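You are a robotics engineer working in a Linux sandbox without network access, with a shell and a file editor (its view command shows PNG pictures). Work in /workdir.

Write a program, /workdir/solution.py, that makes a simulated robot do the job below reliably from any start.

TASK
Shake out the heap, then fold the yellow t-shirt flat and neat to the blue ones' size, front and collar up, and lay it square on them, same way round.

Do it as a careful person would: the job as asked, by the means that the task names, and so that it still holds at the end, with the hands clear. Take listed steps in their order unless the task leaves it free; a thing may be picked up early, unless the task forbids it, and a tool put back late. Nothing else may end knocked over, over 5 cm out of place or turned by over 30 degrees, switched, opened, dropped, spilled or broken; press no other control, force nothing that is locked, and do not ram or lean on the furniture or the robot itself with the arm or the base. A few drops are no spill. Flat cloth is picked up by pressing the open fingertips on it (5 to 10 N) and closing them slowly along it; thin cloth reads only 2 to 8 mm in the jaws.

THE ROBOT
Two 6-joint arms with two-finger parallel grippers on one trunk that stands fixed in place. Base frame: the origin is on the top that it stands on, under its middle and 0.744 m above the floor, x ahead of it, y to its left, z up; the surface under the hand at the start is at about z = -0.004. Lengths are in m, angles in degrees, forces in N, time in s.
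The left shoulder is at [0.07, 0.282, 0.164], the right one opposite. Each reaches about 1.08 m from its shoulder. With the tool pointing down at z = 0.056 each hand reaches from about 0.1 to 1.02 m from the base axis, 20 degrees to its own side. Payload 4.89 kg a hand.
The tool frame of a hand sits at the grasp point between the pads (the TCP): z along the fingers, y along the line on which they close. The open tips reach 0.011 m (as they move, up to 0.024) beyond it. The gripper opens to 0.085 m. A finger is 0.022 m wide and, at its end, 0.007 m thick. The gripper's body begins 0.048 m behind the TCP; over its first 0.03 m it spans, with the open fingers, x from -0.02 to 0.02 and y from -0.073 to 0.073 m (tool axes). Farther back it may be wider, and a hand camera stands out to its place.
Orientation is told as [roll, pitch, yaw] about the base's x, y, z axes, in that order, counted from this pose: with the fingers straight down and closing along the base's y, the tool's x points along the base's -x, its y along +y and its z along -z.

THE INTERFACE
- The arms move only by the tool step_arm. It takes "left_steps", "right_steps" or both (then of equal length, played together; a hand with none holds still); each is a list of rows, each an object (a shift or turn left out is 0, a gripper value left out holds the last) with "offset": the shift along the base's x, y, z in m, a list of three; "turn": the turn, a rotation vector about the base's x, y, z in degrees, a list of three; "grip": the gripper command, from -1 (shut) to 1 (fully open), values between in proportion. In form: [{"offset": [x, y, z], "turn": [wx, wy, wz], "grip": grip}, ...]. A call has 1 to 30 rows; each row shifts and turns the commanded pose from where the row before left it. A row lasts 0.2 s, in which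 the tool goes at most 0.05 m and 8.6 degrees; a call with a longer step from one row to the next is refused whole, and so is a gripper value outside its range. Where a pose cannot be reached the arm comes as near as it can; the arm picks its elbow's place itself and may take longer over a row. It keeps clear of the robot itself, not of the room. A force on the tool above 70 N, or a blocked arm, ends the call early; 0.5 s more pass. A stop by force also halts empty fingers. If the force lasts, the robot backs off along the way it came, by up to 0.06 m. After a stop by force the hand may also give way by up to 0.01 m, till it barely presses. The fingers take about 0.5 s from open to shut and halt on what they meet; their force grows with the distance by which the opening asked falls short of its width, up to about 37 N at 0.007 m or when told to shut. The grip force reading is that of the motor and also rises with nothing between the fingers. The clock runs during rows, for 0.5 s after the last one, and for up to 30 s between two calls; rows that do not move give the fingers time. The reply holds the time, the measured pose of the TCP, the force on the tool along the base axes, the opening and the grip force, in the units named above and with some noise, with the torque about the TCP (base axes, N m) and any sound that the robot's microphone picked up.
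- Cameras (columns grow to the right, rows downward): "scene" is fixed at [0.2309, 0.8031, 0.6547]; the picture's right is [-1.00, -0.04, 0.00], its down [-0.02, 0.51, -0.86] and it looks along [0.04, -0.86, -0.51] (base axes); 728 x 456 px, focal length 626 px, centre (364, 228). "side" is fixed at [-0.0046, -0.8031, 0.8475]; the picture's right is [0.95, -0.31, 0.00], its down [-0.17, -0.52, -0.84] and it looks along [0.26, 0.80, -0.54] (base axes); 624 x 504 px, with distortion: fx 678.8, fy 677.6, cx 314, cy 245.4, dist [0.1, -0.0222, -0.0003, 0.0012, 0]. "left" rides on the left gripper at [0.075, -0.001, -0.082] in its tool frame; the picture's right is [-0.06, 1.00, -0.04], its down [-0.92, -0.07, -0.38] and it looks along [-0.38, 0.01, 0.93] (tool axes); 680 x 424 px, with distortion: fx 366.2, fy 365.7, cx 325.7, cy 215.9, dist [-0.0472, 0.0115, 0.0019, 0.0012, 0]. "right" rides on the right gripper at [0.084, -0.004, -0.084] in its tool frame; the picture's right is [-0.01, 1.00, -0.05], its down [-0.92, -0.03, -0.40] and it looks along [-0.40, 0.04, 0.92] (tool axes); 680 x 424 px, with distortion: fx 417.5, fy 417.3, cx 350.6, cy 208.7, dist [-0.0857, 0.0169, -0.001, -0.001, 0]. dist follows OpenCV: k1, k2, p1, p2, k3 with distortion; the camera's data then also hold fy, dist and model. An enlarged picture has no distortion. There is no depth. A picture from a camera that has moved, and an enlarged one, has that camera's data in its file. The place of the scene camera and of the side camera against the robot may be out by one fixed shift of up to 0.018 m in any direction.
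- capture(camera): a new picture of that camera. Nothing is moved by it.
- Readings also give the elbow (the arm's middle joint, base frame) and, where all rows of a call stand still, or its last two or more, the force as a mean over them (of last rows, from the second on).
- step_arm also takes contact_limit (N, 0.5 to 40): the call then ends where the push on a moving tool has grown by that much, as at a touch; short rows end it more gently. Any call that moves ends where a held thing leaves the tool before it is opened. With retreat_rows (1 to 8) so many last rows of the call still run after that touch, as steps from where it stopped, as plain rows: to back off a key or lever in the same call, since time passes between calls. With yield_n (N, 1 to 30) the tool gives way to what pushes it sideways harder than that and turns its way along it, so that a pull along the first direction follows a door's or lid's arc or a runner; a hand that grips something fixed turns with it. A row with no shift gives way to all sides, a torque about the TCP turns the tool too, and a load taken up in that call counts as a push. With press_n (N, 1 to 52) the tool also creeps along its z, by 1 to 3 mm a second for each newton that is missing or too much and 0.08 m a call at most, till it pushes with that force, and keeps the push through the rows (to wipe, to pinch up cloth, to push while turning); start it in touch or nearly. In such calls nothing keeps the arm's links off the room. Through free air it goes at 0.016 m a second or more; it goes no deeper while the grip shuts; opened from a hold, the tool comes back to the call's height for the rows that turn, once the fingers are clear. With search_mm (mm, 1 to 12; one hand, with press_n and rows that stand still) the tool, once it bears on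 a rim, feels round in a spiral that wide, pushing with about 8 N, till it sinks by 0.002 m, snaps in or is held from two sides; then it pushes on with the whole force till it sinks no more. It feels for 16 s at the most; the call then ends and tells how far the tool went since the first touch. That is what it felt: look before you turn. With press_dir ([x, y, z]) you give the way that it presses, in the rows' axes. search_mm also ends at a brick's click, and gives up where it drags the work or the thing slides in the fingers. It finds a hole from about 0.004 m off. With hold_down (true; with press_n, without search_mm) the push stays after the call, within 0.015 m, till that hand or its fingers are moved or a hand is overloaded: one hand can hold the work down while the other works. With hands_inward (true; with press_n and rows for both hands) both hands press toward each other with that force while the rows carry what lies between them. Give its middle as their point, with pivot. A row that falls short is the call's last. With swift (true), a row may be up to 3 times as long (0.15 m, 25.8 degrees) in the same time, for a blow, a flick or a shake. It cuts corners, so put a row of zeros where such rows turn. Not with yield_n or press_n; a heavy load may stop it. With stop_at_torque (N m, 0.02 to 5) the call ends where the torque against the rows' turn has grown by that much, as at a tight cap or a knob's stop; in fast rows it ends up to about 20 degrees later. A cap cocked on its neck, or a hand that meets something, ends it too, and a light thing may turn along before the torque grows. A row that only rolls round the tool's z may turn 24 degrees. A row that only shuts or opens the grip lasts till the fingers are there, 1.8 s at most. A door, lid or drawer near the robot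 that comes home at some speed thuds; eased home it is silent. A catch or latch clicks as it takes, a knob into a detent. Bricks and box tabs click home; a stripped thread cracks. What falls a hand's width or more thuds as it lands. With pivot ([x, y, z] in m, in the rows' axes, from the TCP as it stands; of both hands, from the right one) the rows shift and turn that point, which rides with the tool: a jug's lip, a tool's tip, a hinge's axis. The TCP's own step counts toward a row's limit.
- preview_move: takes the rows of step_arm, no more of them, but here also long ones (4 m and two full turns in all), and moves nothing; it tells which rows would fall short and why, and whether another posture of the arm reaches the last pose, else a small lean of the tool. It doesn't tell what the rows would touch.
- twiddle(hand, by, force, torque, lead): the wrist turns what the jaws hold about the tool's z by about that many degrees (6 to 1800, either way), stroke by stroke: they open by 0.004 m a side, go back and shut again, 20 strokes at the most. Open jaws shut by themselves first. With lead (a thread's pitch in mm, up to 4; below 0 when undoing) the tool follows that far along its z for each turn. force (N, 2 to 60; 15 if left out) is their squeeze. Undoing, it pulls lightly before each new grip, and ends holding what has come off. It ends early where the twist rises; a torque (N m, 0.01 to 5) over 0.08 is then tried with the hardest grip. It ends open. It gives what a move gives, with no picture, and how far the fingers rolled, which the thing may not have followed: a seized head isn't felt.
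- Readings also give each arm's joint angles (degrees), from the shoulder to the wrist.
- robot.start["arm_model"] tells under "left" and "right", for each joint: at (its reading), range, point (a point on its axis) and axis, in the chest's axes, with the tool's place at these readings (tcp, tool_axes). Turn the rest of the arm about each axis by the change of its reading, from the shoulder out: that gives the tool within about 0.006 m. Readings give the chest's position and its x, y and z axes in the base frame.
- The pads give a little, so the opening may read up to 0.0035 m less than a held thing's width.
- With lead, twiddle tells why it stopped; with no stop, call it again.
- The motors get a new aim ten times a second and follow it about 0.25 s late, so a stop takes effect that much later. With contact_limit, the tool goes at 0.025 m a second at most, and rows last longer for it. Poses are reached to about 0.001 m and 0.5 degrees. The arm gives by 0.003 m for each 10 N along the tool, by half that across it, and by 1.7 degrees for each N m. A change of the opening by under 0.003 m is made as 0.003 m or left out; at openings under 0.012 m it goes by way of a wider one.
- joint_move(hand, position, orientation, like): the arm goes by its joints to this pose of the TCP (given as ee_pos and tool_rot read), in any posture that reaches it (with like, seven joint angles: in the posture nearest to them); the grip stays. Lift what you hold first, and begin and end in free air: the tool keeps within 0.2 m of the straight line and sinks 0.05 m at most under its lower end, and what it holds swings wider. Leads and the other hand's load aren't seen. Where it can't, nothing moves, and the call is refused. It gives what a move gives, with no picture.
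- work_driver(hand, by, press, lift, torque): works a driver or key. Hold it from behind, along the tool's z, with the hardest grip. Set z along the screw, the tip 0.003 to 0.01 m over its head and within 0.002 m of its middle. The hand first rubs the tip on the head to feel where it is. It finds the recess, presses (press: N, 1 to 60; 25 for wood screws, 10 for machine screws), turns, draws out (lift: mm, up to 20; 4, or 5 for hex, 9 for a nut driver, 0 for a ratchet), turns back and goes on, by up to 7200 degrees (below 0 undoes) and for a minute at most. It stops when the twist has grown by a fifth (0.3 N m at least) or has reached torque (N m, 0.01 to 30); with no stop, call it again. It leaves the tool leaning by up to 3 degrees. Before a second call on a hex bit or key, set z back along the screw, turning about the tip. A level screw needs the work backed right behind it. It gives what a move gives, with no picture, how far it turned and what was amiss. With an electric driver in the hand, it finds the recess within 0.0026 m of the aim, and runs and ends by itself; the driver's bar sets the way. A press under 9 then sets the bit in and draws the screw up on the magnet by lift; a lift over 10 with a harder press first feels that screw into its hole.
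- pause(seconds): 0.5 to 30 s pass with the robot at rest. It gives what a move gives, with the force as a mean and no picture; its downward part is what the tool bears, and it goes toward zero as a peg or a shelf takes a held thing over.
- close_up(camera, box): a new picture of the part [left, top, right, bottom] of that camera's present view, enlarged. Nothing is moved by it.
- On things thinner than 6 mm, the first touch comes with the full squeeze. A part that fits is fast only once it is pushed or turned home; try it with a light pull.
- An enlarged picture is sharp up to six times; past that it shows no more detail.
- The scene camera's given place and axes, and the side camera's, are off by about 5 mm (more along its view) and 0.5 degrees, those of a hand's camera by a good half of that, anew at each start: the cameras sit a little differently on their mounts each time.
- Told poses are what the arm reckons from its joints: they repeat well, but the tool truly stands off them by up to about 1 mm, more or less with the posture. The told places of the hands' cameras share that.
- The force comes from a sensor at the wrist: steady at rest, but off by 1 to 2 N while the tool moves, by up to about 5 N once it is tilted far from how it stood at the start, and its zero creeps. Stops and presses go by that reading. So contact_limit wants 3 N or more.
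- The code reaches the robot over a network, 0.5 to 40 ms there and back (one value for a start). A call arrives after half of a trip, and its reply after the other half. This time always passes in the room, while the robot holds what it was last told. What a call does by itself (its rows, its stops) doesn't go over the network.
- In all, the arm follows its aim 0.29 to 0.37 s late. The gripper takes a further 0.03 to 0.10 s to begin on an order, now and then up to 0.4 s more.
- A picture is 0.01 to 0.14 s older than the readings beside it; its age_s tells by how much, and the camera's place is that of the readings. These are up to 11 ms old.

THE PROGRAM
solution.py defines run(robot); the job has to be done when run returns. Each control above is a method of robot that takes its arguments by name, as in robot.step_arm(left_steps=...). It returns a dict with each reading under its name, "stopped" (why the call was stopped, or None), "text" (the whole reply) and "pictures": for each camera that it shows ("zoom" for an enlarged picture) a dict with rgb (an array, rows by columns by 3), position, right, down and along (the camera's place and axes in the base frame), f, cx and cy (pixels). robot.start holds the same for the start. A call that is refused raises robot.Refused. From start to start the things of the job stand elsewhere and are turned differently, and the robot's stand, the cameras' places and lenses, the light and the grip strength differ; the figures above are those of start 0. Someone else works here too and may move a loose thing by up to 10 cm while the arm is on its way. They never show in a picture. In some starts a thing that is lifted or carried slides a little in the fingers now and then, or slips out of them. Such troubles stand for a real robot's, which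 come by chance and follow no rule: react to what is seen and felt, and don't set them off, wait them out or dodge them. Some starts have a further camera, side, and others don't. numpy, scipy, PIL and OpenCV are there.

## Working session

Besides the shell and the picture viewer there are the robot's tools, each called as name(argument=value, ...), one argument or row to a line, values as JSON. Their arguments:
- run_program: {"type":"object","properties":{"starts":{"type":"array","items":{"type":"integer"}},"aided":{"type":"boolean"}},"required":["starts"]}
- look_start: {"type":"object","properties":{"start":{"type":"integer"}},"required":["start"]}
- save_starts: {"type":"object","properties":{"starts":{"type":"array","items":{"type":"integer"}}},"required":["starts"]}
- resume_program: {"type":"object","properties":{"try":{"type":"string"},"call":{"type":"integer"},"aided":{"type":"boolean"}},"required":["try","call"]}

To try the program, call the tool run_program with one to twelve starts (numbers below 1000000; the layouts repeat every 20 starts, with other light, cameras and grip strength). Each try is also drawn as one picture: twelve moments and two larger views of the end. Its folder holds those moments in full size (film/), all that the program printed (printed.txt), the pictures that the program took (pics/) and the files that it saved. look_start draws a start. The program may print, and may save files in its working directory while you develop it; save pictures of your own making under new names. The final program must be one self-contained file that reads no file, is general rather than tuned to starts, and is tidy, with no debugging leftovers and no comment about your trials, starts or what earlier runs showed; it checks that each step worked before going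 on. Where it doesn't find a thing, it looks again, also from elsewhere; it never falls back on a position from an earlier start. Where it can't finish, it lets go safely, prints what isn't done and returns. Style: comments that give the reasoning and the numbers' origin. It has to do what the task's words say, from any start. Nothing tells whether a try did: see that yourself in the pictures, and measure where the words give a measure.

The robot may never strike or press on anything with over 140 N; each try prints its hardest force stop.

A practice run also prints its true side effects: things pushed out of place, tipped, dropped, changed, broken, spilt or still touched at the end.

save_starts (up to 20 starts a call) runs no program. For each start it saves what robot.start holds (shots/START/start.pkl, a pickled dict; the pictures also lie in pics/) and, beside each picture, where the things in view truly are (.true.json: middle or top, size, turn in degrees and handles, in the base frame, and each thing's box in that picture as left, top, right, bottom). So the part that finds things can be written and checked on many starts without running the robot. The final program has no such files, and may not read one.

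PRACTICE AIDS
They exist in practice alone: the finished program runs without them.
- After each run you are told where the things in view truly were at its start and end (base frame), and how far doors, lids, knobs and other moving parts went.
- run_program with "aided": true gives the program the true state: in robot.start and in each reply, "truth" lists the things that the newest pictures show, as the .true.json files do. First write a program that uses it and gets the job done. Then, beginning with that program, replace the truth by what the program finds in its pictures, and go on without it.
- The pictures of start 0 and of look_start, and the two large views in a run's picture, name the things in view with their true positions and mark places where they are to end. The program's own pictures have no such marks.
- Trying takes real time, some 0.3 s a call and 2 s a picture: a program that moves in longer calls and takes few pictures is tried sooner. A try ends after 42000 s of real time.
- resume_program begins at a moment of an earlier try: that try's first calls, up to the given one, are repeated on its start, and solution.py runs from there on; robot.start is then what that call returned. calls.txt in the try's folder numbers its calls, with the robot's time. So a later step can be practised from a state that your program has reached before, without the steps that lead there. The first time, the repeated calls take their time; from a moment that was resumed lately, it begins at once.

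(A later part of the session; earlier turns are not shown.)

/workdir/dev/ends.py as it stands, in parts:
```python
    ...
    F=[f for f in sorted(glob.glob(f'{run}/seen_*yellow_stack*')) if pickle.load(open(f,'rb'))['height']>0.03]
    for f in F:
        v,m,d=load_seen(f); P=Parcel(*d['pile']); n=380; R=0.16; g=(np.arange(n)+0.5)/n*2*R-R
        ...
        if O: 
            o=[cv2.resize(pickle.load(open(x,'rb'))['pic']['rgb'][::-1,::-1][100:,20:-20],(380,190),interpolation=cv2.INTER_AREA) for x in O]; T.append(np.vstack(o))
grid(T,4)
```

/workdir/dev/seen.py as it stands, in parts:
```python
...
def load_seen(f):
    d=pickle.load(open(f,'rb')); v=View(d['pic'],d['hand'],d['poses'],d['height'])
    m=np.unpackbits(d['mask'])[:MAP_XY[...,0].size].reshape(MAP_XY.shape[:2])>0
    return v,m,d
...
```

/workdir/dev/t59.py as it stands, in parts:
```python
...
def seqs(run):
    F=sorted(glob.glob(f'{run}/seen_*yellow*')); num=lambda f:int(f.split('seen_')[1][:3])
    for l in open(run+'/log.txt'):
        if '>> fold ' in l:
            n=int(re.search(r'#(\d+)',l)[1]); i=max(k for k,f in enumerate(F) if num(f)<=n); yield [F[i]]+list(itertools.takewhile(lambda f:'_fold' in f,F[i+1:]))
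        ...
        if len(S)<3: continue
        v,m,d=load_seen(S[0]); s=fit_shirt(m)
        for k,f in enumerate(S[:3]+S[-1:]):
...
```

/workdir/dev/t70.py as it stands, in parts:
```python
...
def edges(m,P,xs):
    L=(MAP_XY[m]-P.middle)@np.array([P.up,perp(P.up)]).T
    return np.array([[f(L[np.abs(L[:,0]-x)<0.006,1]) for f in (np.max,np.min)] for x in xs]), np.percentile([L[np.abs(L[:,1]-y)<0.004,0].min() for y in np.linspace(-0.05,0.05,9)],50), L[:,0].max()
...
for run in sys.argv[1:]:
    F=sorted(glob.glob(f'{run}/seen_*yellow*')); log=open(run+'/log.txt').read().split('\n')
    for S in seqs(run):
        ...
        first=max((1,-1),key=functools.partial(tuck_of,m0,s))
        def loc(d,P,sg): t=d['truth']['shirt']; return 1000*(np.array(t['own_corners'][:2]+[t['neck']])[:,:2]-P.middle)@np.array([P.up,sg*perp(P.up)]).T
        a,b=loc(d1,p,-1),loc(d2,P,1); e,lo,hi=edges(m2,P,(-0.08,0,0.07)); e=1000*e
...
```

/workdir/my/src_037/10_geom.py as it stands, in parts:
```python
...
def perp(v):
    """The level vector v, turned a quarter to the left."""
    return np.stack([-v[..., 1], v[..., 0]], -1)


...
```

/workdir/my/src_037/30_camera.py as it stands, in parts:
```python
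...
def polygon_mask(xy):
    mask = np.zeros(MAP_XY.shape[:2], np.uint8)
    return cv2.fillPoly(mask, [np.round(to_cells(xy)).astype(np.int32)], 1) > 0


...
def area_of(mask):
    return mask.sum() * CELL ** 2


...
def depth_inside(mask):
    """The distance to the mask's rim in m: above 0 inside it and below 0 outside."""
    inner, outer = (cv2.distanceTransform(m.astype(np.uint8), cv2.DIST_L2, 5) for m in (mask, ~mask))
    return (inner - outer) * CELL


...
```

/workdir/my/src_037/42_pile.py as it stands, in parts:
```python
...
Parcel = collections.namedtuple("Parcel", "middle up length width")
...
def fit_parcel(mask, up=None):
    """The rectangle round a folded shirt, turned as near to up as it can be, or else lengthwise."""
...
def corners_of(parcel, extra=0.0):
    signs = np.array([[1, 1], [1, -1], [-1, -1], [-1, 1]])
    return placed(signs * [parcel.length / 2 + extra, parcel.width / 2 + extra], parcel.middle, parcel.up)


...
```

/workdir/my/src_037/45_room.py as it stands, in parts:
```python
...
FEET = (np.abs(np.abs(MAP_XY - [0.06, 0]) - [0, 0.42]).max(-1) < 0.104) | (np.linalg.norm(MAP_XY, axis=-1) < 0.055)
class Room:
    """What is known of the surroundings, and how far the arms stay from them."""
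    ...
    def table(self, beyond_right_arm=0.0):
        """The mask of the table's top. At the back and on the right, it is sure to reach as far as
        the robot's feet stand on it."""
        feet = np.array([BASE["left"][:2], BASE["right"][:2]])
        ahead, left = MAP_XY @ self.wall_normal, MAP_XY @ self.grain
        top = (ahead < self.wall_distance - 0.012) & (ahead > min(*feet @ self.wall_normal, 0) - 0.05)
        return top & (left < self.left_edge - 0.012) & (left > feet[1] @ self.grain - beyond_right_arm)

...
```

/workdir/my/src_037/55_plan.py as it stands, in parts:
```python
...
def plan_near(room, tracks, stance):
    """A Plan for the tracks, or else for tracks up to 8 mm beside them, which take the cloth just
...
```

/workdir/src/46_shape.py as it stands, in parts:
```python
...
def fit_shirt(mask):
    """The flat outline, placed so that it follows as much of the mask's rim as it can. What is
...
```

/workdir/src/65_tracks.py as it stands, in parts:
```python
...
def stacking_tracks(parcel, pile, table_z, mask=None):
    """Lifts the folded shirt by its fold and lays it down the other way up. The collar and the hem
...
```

View /workdir/my/m.png

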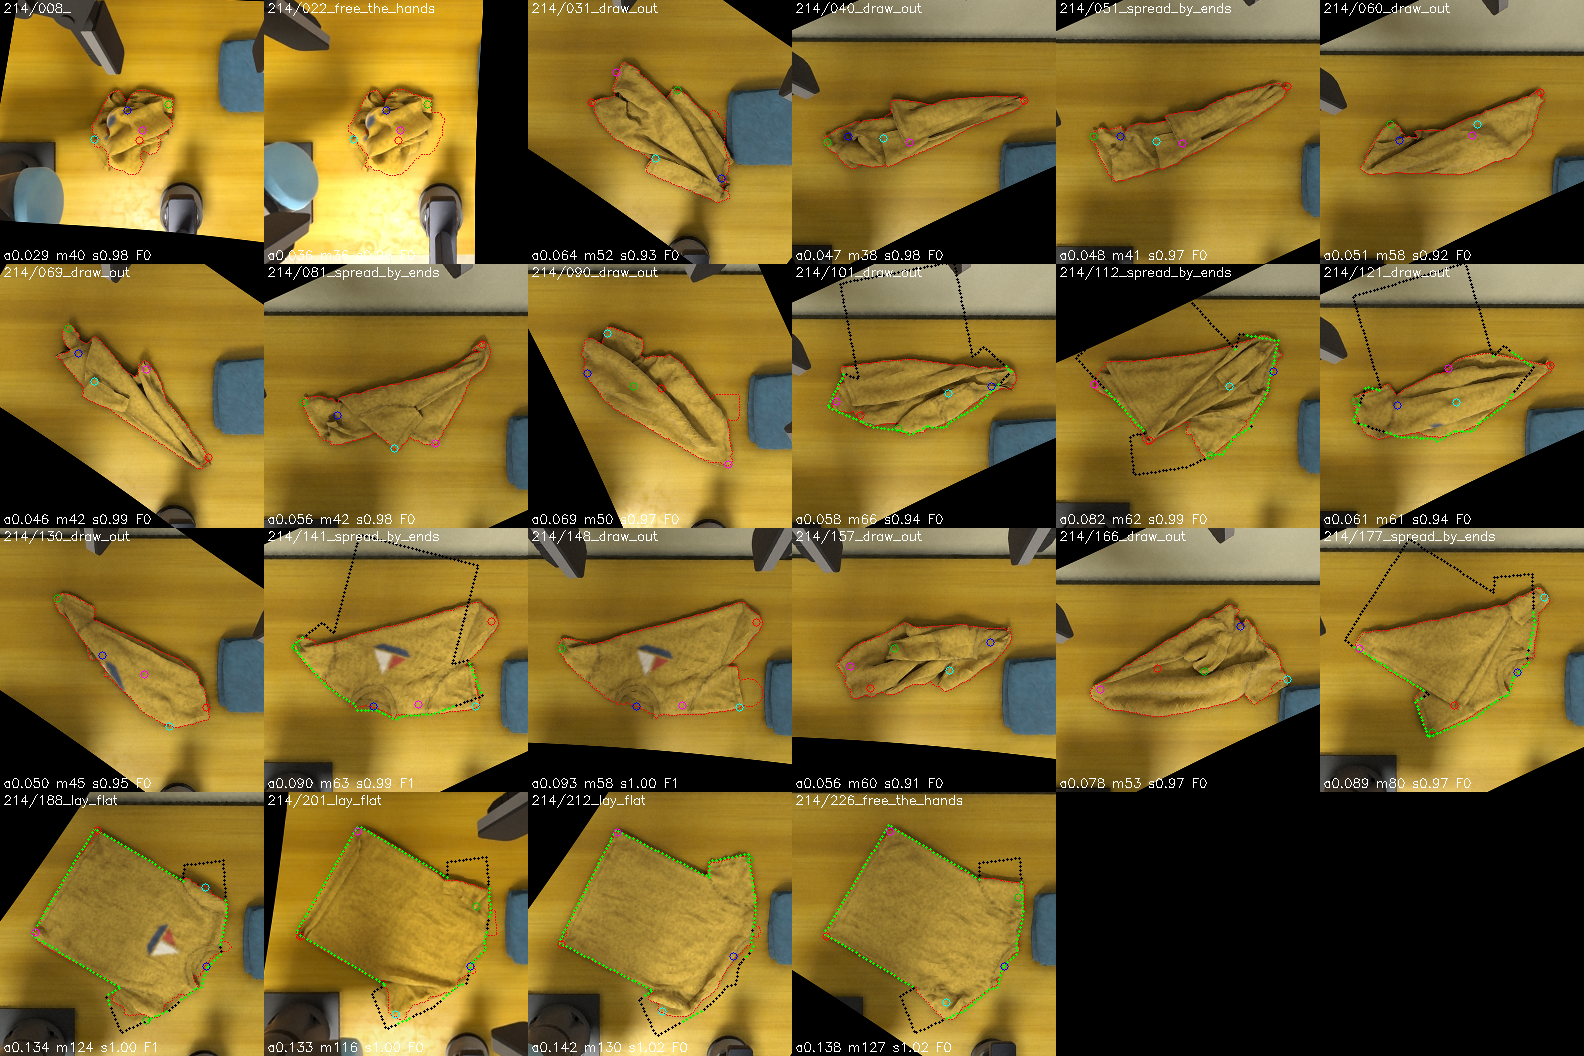

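```bash
cd /workdir && sed -i 's/v,m,d=load_seen(S\[0\]); s=fit_shirt(m)$/v,m,d=load_seen(S[0]); s=centred_on_collar(m,fit_shirt(m))/' dev/t59.py && python3 dev/t59.py runs/040_start20[12568] runs/040_start21[29]; cat dev/t76.py
```

```text
# where the neck's offset arises; lateral values are positive toward the side folded first
exec(open('/workdir/dev/t59.py').read().split("if __name__=='__main__':\n  T")[0])
R=[]
for run in sys.argv[1:]:
    for S in seqs(run):
        A=[(f,area_of(load_seen(f)[1])) for f in S]; st=[f for f,a in A if 0.055<a<0.088][:1]; pa=[f for f,a in A if a<0.055][-1:]
        if not(st and pa): continue
        _,m0,d0=load_seen(S[0]); s=fit_shirt(m0); _,m1,d1=load_seen(st[0]); _,m2,d2=load_seen(pa[0]); W=d0['pile'][3]
        if 'shirt' not in d0['truth']: continue
        first=max((1,-1),key=functools.partial(tuck_of,m0,s)); ax=np.array([s.down,first*perp(s.down)]).T
        nk=lambda d:(np.array(d['truth']['shirt']['neck'][:2])-s.neck)@ax
        def ed(m,x): L=(MAP_XY[m]-s.neck)@ax; y=L[np.abs(L[:,0]-x)<0.008,1]; return y.max()-W/2,-y.min()-W/2
        p=fit_parcel(m2,-s.down); n2=(np.array(d2['truth']['shirt']['neck'][:2])-p.middle)@perp(-p.up)*first
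        e=np.array([ed(m1,x) for x in (0.05,0.12,0.2,0.4)])
        r=np.r_[first,1000*np.r_[tuck_of(m0,s,first),tuck_of(m0,s,-first),nk(d0)[1],nk(d1)[1]-nk(d0)[1],e[:,0],e[:,1],nk(d1)[1]-(e[0,0]-e[0,1])/2,n2]]
        R.append(r); print(run[-3:],' '.join(f'{x:5.0f}' for x in r))
print('   ',' '.join(f'{x:>5}' for x in 'first tuck1 tuck2 n0 dn a05 a12 a20 a40 b05 b12 b20 b40 nstr nparc'.split()))
R=np.array(R)
print('avg',' '.join(f'{x:5.0f}' for x in np.mean(R,0))); print('std',' '.join(f'{x:5.0f}' for x in np.std(R,0))); print('cor',' '.join(f'{x:5.2f}' for x in np.corrcoef(R.T)[-1])); print('avg in the shirt frame',(R[:,[3,-2,-1]]*R[:,:1]).mean(0))
```

View /workdir/my/m.png

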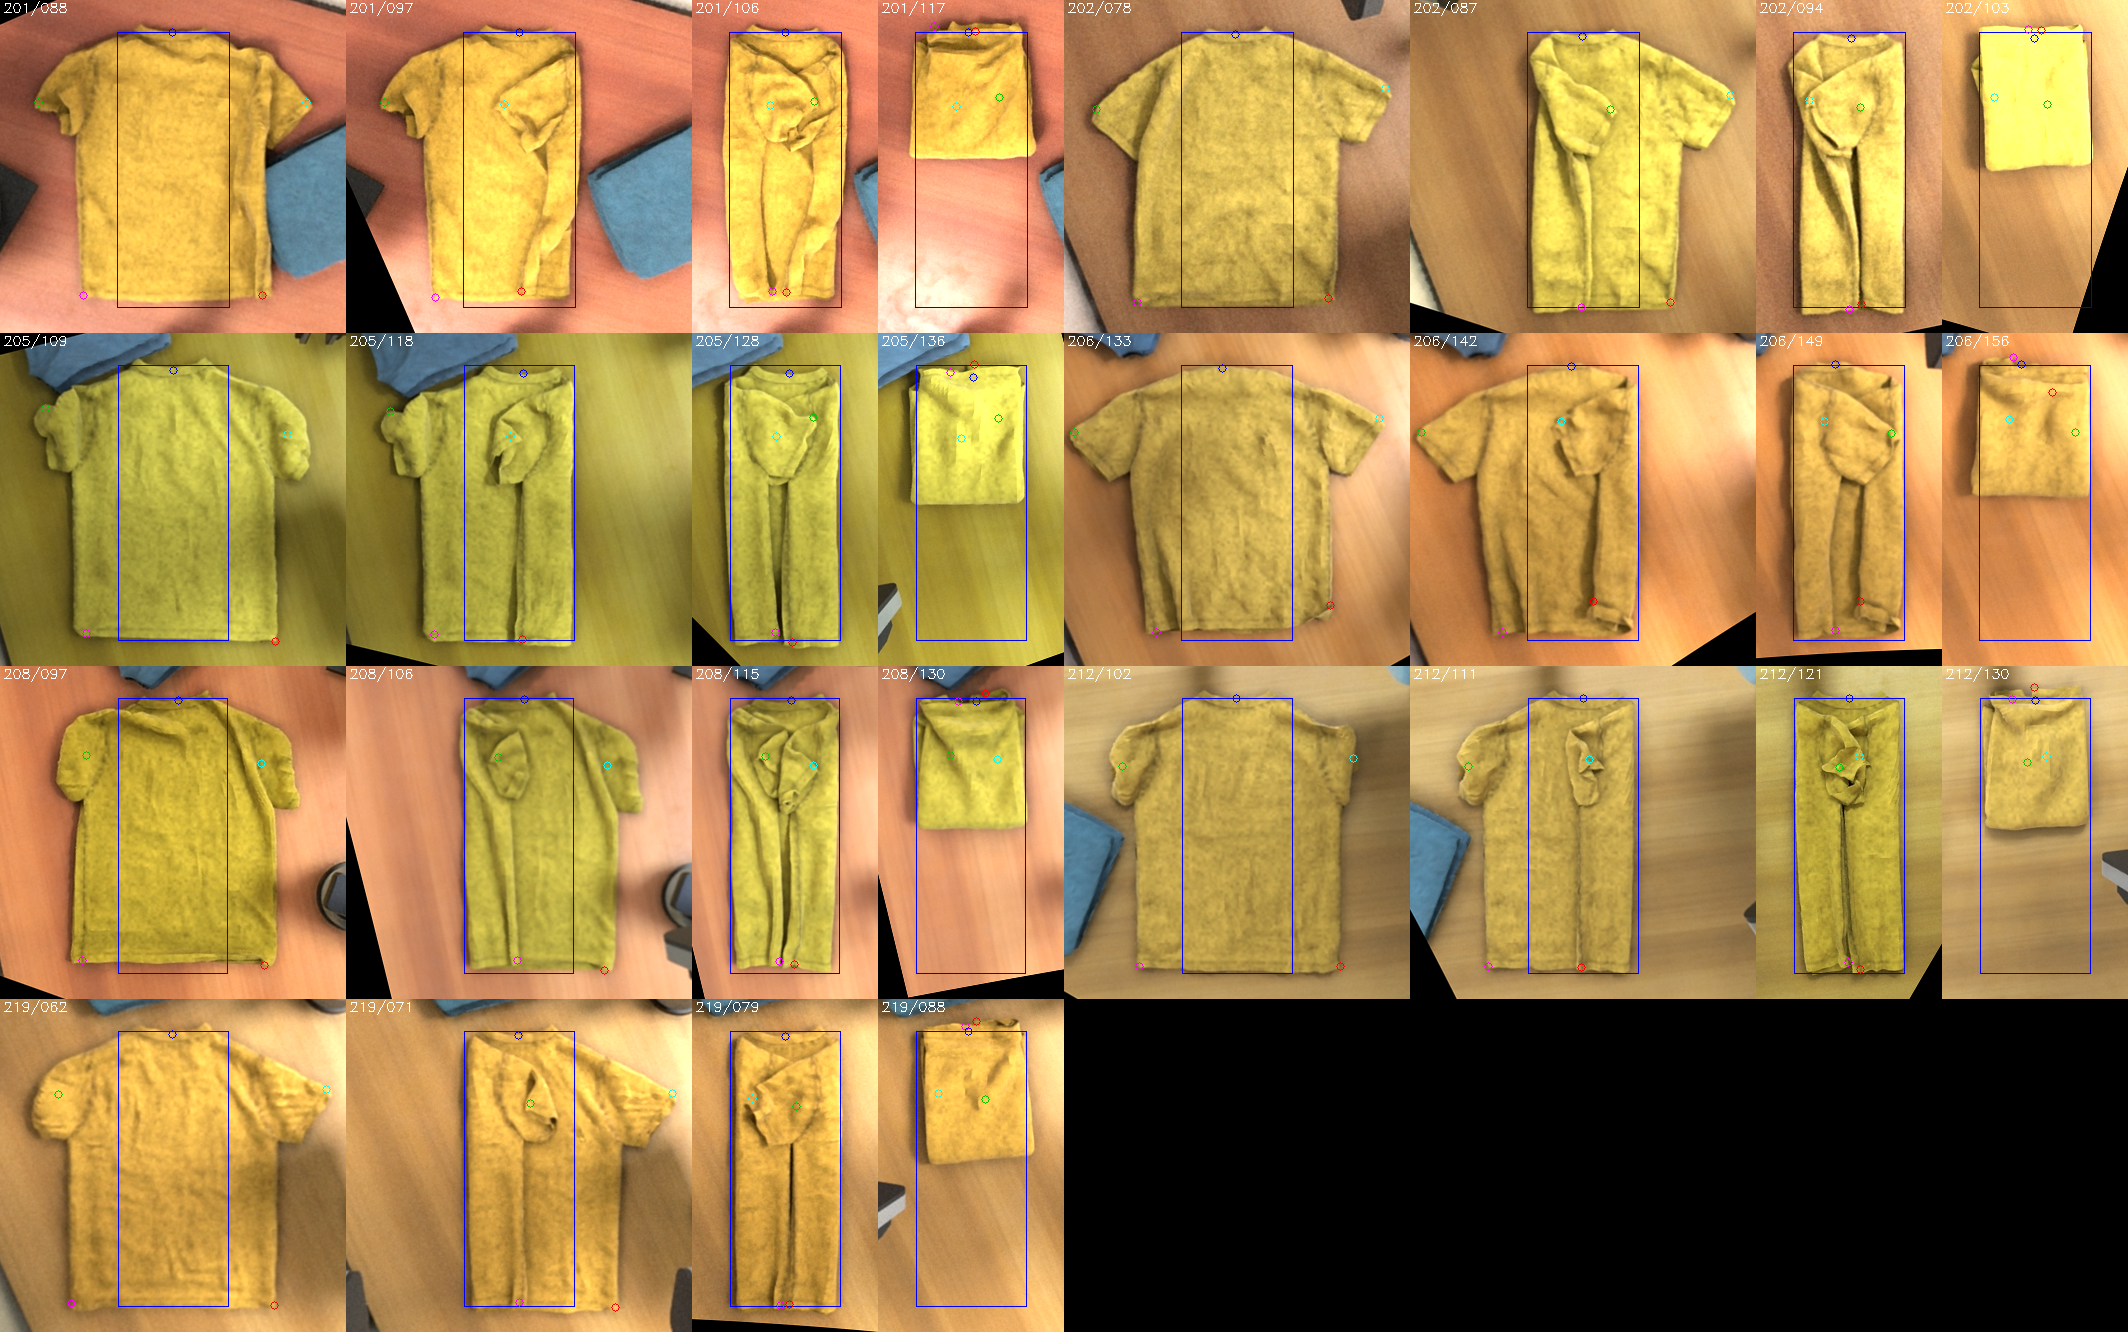

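```bash
cd /workdir && sed -i 's/^    for f in F:$/    for f in F[-1:]:/' dev/ends.py && sed -i 's/^grid(T,4)/grid(T,6)/; s/n=380/n=320/; s/(380,190)/(320,160)/' dev/ends.py && python3 dev/ends.py runs/040_*
```

```text
040_start200/seen_106_ mid [-0.011 -0.01 ] turn -3.0 dsize [0.007 0.004] corner 0.019 fill 0.93 print [-0.141 -0.003] thick 0.034 neck [ 0.088 -0.019] hem [0.067 0.08 ] cen [-0.026 -0.005]
040_start201/seen_134_ mid [-0.005  0.004] turn 3.5 dsize [0.002 0.03 ] corner 0.025 fill 0.94 print [-0.151 -0.023] thick 0.036 neck [0.098 0.005] hem [0.087 0.098] cen [-0.015  0.008]
040_start202/seen_133_ mid [0.002 0.006] turn -0.5 dsize [0.01  0.009] corner 0.012 fill 0.91 print [-0.156 -0.006] thick 0.04 neck [0.111 0.014] hem [0.093 0.093] cen [-0.013  0.007]
040_start203/seen_162_ mid [0.004 0.003] turn -1.5 dsize [0.005 0.011] corner 0.012 fill 0.94 print [-0.142 -0.005] thick 0.034 neck [ 0.107 -0.002] hem [0.1   0.095] cen [-0.008  0.003]
040_start204/seen_127_ mid [-0.008 -0.002] turn 4.0 dsize [0.004 0.009] corner 0.016 fill 0.94 print [-0.146 -0.018] thick 0.038 neck [0.094 0.   ] hem [0.088 0.077] cen [-0.023 -0.002]
040_start205/seen_154_ mid [-0.022  0.009] turn 4.0 dsize [-0.013  0.013] corner 0.035 fill 0.93 print [-0.125 -0.019] thick 0.034 neck [0.087 0.032] hem [0.081 0.08 ] cen [-0.022  0.011]
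040_start206/seen_172_ mid [ 0.007 -0.002] turn -1.5 dsize [0.014 0.011] corner 0.017 fill 0.95 print [-0.16 -0.02] thick 0.035 neck [ 0.119 -0.021] hem [0.071 0.077] cen [-0.009  0.   ]
040_start208/seen_146_ mid [ 0.    -0.004] turn 3.0 dsize [0.005 0.011] corner 0.015 fill 0.93 print [-0.145 -0.027] thick 0.033 neck [0.105 0.004] hem [0.083 0.086] cen [-0.011  0.004]
040_start209/seen_120_ mid [ 0.001 -0.002] turn -1.5 dsize [0.006 0.013] corner 0.012 fill 0.94 print [-0.141 -0.005] thick 0.03 neck [ 0.106 -0.012] hem [0.102 0.089] cen [-0.01  -0.001]
040_start212/seen_144_ mid [-0.003  0.002] turn 2.5 dsize [ 0.004 -0.007] corner 0.01 fill 0.94 print [-0.137 -0.012] thick 0.033 neck [0.099 0.008] hem [0.092 0.091] cen [-0.012  0.007]
040_start219/seen_104_ mid [-0.005 -0.007] turn 3.0 dsize [0.007 0.004] corner 0.015 fill 0.93 print [-0.144 -0.031] thick 0.032 neck [ 0.098 -0.019] hem [0.093 0.078] cen [-0.02  -0.002]
```

View /workdir/my/m.png

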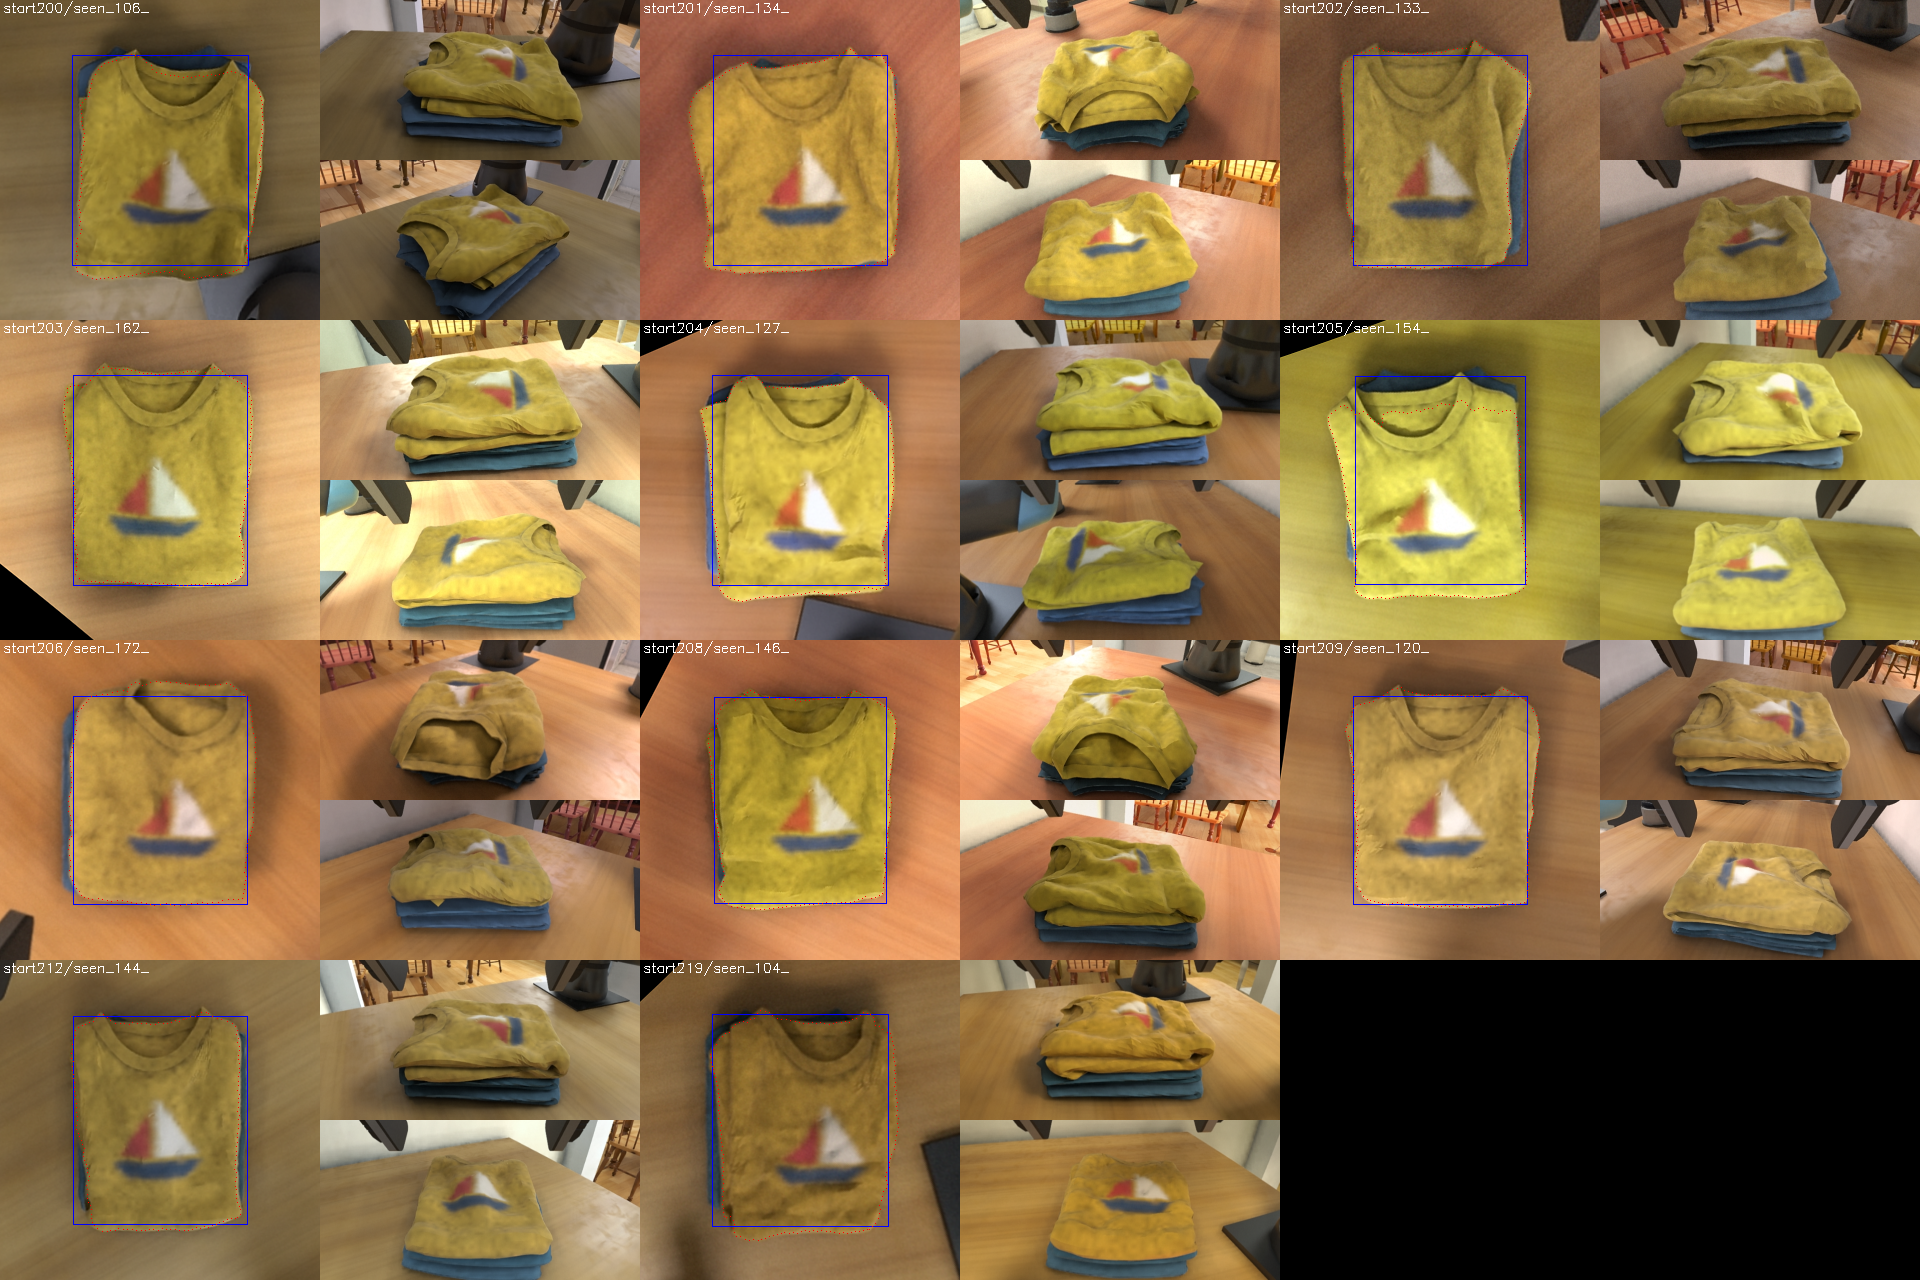

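```bash
cd /workdir && ls runs/040_start200 | head -30; head -c 1500 runs/040_start200/calls.txt; grep -n -A16 '>> stack' runs/040_start200/log.txt | cut -c1-200
```

```text
calls.txt
cap_002_left_.pkl
cap_004_left_.pkl
cap_006_right_.pkl
cap_008_left_.pkl
cap_014_left_calibrate.pkl
cap_016_left_calibrate.pkl
cap_018_right_calibrate.pkl
cap_020_right_calibrate.pkl
cap_022_left_free_the_hands.pkl
cap_031_left_draw_out.pkl
cap_040_left_draw_out.pkl
cap_052_left_spread_by_ends.pkl
cap_064_right_lay_flat.pkl
cap_074_left_fold.pkl
cap_083_left_fold.pkl
cap_090_right_fold.pkl
cap_092_right_stack.pkl
cap_104_right_stack.pkl
cap_106_right_stack.pkl
cap_108_right_obl.pkl
cap_110_right_obl.pkl
film
film.png
log.txt
pics
printed.txt
seen_006_blue_.pkl
seen_008_yellow_.pkl
seen_022_yellow_free_the_hands.pkl
1 1.4 s step_arm
2 1.5 s capture
3 5.0 s step_arm
4 5.0 s capture
5 6.3 s step_arm
6 6.3 s capture
7 9.5 s step_arm
8 9.5 s capture
9 11.9 s step_arm
10 12.8 s step_arm
11 14.8 s step_arm
12 15.7 s step_arm
13 17.6 s step_arm
14 17.6 s capture
15 20.6 s step_arm
16 20.6 s capture
17 23.1 s step_arm
18 23.1 s capture
19 26.0 s step_arm
20 26.1 s capture
21 29.8 s step_arm
22 29.8 s capture
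23 36.1 s step_arm
24 37.4 s step_arm
25 39.1 s step_arm
26 42.0 s step_arm
27 43.9 s step_arm
28 47.4 s step_arm
29 49.1 s step_arm
30 52.1 s step_arm
31 52.1 s capture
32 54.7 s step_arm
33 56.0 s step_arm
34 57.7 s step_arm
35 60.4 s step_arm
36 62.3 s step_arm
37 65.8 s step_arm
38 67.5 s step_arm
39 69.5 s step_arm
40 69.5 s capture
41 87.8 s step_arm
42 89.1 s step_arm
43 90.0 s step_arm
44 92.4 s step_arm
45 95.1 s step_arm
46 97.2 s step_arm
47 98.3 s step_arm
48 100.2 s step_arm
49 103.0 s step_arm
50 104.7 s step_arm
51 107.0 s step_arm
52 107.0 s capture
53 139.7 s step_arm
54 141.0 s step_arm
55 141.9 s step_arm
56 144.3 s step_arm
57 148.0 s step_arm
58 149.3 s step_arm
59 150.6 s step_arm
60 152.5 s step_arm
61 155.2 s step_arm
62 156.9 s step_arm
63 161.4 s step_arm
64 161.4 s capture
65 165.9 s step_arm
66 167.2 s step_arm
67 168.1 s step_arm
68 170.5 s step_arm
69 172.8 s step_arm
70 174.5 s step_arm
71 177.2 s step_arm
72 182.1 s step_arm
73 184.3 s step_arm
74 184.3 s capture
75 187.3 s step_arm
76 188.6 s step_arm
77 190.3 s step_arm
78 193.2 s step_arm
79 194.9 s step_ar129:[ 1176  219.7 #90] >> stack [[0.365, -0.043], [-0.595, -0.804], 0.219, 0.18]
130-[ 1177  221.6 #91]   3r swift=True l:[0.4072,0.2199,0.2496] F[0.4,0.3,0.0] o22.4 r:[0.2638,-0.3049,0.379] F[1.2,0.3,0.2] o84.7
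131-[ 1178  221.6 #92]   cap right stack [[0.29, -0.098, 0.002], [0.317, -0.139, -0.003], [0.352, -0.013, 0.016], [0.386, -0.055, 0.013]] [0.318, -0.113, -0.003] 0.26 0.034
132-[ 1178  221.6 #92] == fit_pile [[0.308, -0.331], [0.966, -0.259], 0.21, 0.176] cpu 0.1
133-[ 1180  224.1 #93]   7r swift=True l:[0.3643,0.0855,0.0684] F[0.1,-0.2,-0.6] o57.6 r:[0.4814,-0.0039,0.0684] F[0.3,-0.1,0.0] o54.8
134-[ 1198  225.6 #94]   3r l:[0.3683,0.0814,0.0218] F[0.1,-1.0,8.2] o58.3 r:[0.4826,-0.004,0.0226] F[-1.3,0.0,9.6] o55.7
135-[ 1244  227.3 #95]   5r l:[0.3538,0.0607,0.0273] F[2.3,2.0,7.9] o6.8 r:[0.4674,-0.0234,0.0283] F[1.1,2.7,9.2] o7.3
136-[ 1244  227.3 #95] == pinch True cpu 0.0
137-[ 1379  231.7 #96]   16r swift=True l:[0.4585,-0.295,0.2846] F[-0.2,-0.6,-0.6] o6.4 r:[0.4219,-0.4325,0.284] F[-0.1,0.6,-0.4] o6.4
138-[ 1478  235.5 #97]   15r l:[0.2585,-0.2328,0.0791] F[-0.5,-2.0,0.3] o6.4 r:[0.2344,-0.3745,0.0763] F[-1.1,0.6,-0.7] o6.4
139-[ 1517  237.4 #98]   5r l:[0.2429,-0.2124,0.1223] F[-0.2,-1.3,-0.1] o60.5 r:[0.2318,-0.3651,0.1196] F[-3.1,-0.5,-2.3] o60.1
140-[ 1520  239.4 #99]   6r swift=True l:[0.1983,0.0446,0.2498] F[0.1,0.6,-0.4] o60.5 r:[0.2127,-0.3459,0.1163] F[0.0,-0.5,-0.5] o44.0
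141-[ 1546  243.3 #100]   16r l:[0.1985,0.0445,0.2498] F[0.4,0.1,-0.6] o60.5 r:[0.2337,-0.2511,0.159] F[0.3,-0.3,-0.8] o44.0
142-[ 1548  246.2 #101]   11r swift=True l:[0.1985,0.0445,0.2499] F[0.5,0.2,-0.6] o60.5 r:[0.2726,-0.3162,0.1153] F[1.0,0.4,-0.7] o44.0
143-[ 1575  249.9 #102]   15r l:[0.1985,0.0445,0.2498] F[0.4,0.2,-0.5] o60.5 r:[0.3289,-0.3354,0.1605] F[0.1,0.0,-0.8] o44.4
144-[ 1575  249.9 #102] == stack None cpu 0.6
145-[ 1576  251.2 #103]   3r swift=True l:[0.1986,0.0445,0.2498] F[0.4,0.2,-0.4] o60.5 r:[0.3549,-0.3563,0.3784] F[-0.6,0.1,-1.1] o85.1
```

```bash
cd /workdir && cat > dev/t78.py <<'EOF'
# leans during stacking against where the shirt lands
exec(open('/workdir/dev/t59.py').read().split("if __name__=='__main__':\n  T")[0])
exec(open('/workdir/dev/t70.py').read().split('\n',2)[2].split('R=[]')[0])
R=[]
for run in sys.argv[1:]:
    F=sorted(glob.glob(f'{run}/seen_*yellow*'))
    for S in seqs(run):
        A=[(f,area_of(load_seen(f)[1])) for f in S]; pa=[f for f,a in A if a<0.055][-1:]
        nxt=[f for f in itertools.takewhile(lambda f:'_stack' in f,F[F.index(S[-1])+1:]) if pickle.load(open(f,'rb'))['height']>0.03]
        if not(pa and nxt): continue
        _,m0,d0=load_seen(S[0]); s=fit_shirt(m0); _,m1,d1=load_seen(pa[0]); _,m2,d2=load_seen(nxt[0]); P=Parcel(*d2['pile']); p=fit_parcel(m1,-s.down)
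        room=Room(*d2['room'][:2]); room.left_edge,room.table_z=d2['room'][2:]; room.space=depth_inside(room.table()&~FEET&~polygon_mask(corners_of(P)))
        plan=plan_near(room,stacking_tracks(p,P,room.table_z,m1),d1['stance'])
        if not plan: print(run,'no plan'); continue
        def loc(d,P,sg): t=d['truth']['shirt']; return 1000*(np.array(t['own_corners'][:2]+[t['neck'],t['centre']])[:,:2]-P.middle)@np.array([P.up,sg*perp(P.up)]).T
        a,b=loc(d1,p,-1),loc(d2,P,1); e,lo,hi=edges(m2,P,(-0.08,0,0.07)); e=1000*e; sh=4*('040_' in run)
        o=np.argsort(-(plan.stances[-3,:,:2]-P.middle)@perp(P.up)); st=plan.stances[:,o]
        L=lambda k,up,sg=1:(st[k,:,4:]@np.array([up,sg*perp(up)]).T).T.ravel()
        r=[*L(2,p.up,-1),*L(7,P.up),*L(-3,P.up),1000*(lo+P.length/2)+sh,b[2,0]-500*P.length+sh,b[3,0]-a[3,0]+sh,b[2,1]-a[2,1],b[3,1]-a[3,1],e[2,0]-e[2,1]-1000*p.width]
        R.append(r); print(run[-3:],' '.join(f'{x:5.0f}' for x in r))
H='pA pA pS pS hA hA hS hS lA lA lS lS lo neckx dcx dneck dcy flare'.split(); R=np.array(R); np.save('my/t78.npy',R)
print('   ',' '.join(f'{x:>5}' for x in H)); print('avg',' '.join(f'{x:5.0f}' for x in np.mean(R,0))); print('std',' '.join(f'{x:5.0f}' for x in np.std(R,0)))
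for k in range(12,18): print(f'{H[k][:3]:3}',' '.join(f'{x:5.2f}' for x in np.nan_to_num(np.corrcoef(R.T))[k]))
EOF
python3 dev/t78.py runs/036_* runs/037_* runs/040_*
```

```text
140     0    -0    10   -10    -0     0    10   -10    19    45    19    19    -4   -11    -1   -11    -3    20
142     0    -0    10   -10   -19     0    10   -10    -0     0    10   -10     2     8     5    -9    -0     6
143    -0     0    10   -10     0    -0    10   -10    19    19    10   -10     3     7    10    -7    -2    11
144     0   -19    10   -31   -31    10    10     0    -0    45    10     0     4    -6     6   -15   -10    30
145     0    -0     0   -10     0     0     0   -10     0     0     0   -10     9    21    16    -3    -1    20
146     0    -0    10   -10    -0     0    10   -10    10    19    10   -10    -0    -3     5    -2    -2    -4
148     0    -0     0   -19     0     0     0   -19     0    10     0   -19    -2    12     3     2     1     8
152     0    -0    10   -10    -0     0    10   -10    -0     0    10   -10    10    10    19   -16     6    36
154     0    -0     0   -19   -10   -10     0   -19     0    -0     0   -19     4     5    10    -9    -0     0
157     0     0    10     0   -10     0    10     0    -0    45    10    19     1    -2     3     8     1     0
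159     0    -0    10   -10    -0     0    10   -10   -10    19    19    19     5     1     8   -10    -3    16
168     0    -0    10   -10    -0     0    10   -10    10    19    10   -10     5     7    12   -11    -4     9
168    -0     0    10   -10    -0     0    10   -10    10    19    10   -10    -3     0     3    -7    -2    -1
169     0    -0     0   -10     0    -0     0   -10    10    -0    -0   -10     4     3    12   -22    -6    16
169    -0     0    10     0     0     0    10     0     0     0    10     0     1     7     6   -10     2    26
171     0     0     0   -10   -10    -0     0   -10     0    -0     0   -10     2     9     3     2     2    -2
171    -0     0    10   -10   -10    -0    10   -10     0    -0    10   -10    -1     1     2   -18    -3   -14
175    -0     0    10     0    -0   -10    10     0    19     0    10     0    -5     3    -1    -3     1    -0
175    -0     0    10   -10   -19     0    10     0    10    31    10     0     4     8     8    -5     1    19
178     0     0    10     0    -0     0    10     0    -0    19    10     0     2     6     1   -11    -5     4
178     0   -10     0   -10     0    10     0   -10   -19    10     0    -0     5    -1     2    -7    -1    -4
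184     0   -19    10   -10   -31     0    10     0    -0    45    10     0    -1    -1     8    -7    -5    30
184     0   -19     0   -19   -31    10     0    -0     0    45    10    -0    -4    -8    -1   -22    -4    26
185     0     0    10     0    -0     0    10     0    -0     0    10     0    -6    -1     1   -17    -6    12
187     0     0    10     0   -10     0    10     0    45    31    19    10    -2    -1     4   -10    -3     7
187     0     0    10     0   -10     0    10     0    31    10    19    19    -6    -3     0     1     1     3
190     0     0    10     0   -19     0    10     0    19    19    19    10     3     3     8    -4     1    13
190    -0     0    10     0   -19     0    10     0    19    19    19    10    -8    -2    -3     2     1     0
193     0     0    10     0     0     0    10     0   -10    19    10    19    -7    -4    -2     9     1     2
193     0     0    10     0     0     0    10     0    10     0    19    19    -3    -5     3   -13    -4    12
196   -10     0    10   -10     0   -19    10   -10     0    -0    10   -10    -2     5     1     5     0    -9
200     0     0    10     0     0     0    10     0    10    45    31    19    -9   -13    -8   -16    -5   -10
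201    -0    -0    31    10    10   -31    10    10    19   -19    10    10    -1    -3     3     8    -0     0
202    -0     0    10     0   -31     0    10     0    -0     0    10     0     1    10     9     5     4    11
203     0    -0    10   -10     0    -0    10   -10    19    19    10   -10     5     6     9    -6     0    11
204     0    -0    10   -19   -31    10    10     0    -0    45    10     0    -5    -7    -5    -7     0    11
205   -10     0    -0   -10     0   -10     0   -10     0   -10     0   -10    -9   -13    -5    19     5    12
206     0     0    10     0    -0     0    10     0    10    10    10     0     4    19     7     4    -1    -7
208     0    -0    10   -10     0    -0    10   -10    10    19    10   -10     1     6     2   -11     0    15
209     0     0     0   -10     0     0     0   -10     0    10     0   -10     2     6     5    -8     1    15
212     0    -0    10   -10     0    -0    10   -10     0    -0    10   -10    -2    -1     2     4     3     9
219    -0     0    10   -10     0    -0    10   -10   -19    31    10    19    -3    -4    -2   -15    -6    15
       pA    pA    pS    pS    hA    hA    hS    hS    lA    lA    lS    lS    lo neckx   dcx dneck   dcy flare
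avg    -0    -2     8    -8    -7    -1     8    -5     6    15    10    -0    -0     2     4    -6    -1     9
std     2     5     5     7    11     7     4     6    12    17     7    12     5     7     6     9     3    11
lo   0.27 -0.05 -0.13 -0.26  0.05  0.13 -0.15 -0.32 -0.16 -0.14 -0.38 -0.39  1.00  0.70  0.88 -0.22  0.03  0.31
nec  0.18  0.27 -0.17  0.01  0.13 -0.04 -0.14 -0.28 -0.04 -0.40 -0.42 -0.51  0.70  1.00  0.69  0.06  0.26  0.03
dcx  0.23 -0.00 -0.10 -0.15  0.02  0.02 -0.10 -0.27  0.02 -0.26 -0.32 -0.41  0.88  0.69  1.00 -0.20  0.09  0.41
dne -0.46  0.28  0.12  0.30  0.11 -0.45 -0.03  0.09  0.04 -0.30 -0.19  0.02 -0.22  0.06 -0.20  1.00  0.64 -0.35
dcy -0.26  0.44 -0.04  0.23  0.08 -0.27 -0.09 -0.12  0.03 -0.45 -0.21 -0.21  0.03  0.26  0.09  0.64  1.00 -0.07
fla  0.15 -0.42 -0.11 -0.35 -0.30  0.32 -0.05  0.04 -0.10  0.24 -0.07 -0.01  0.31  0.03  0.41 -0.35 -0.07  1.00
```

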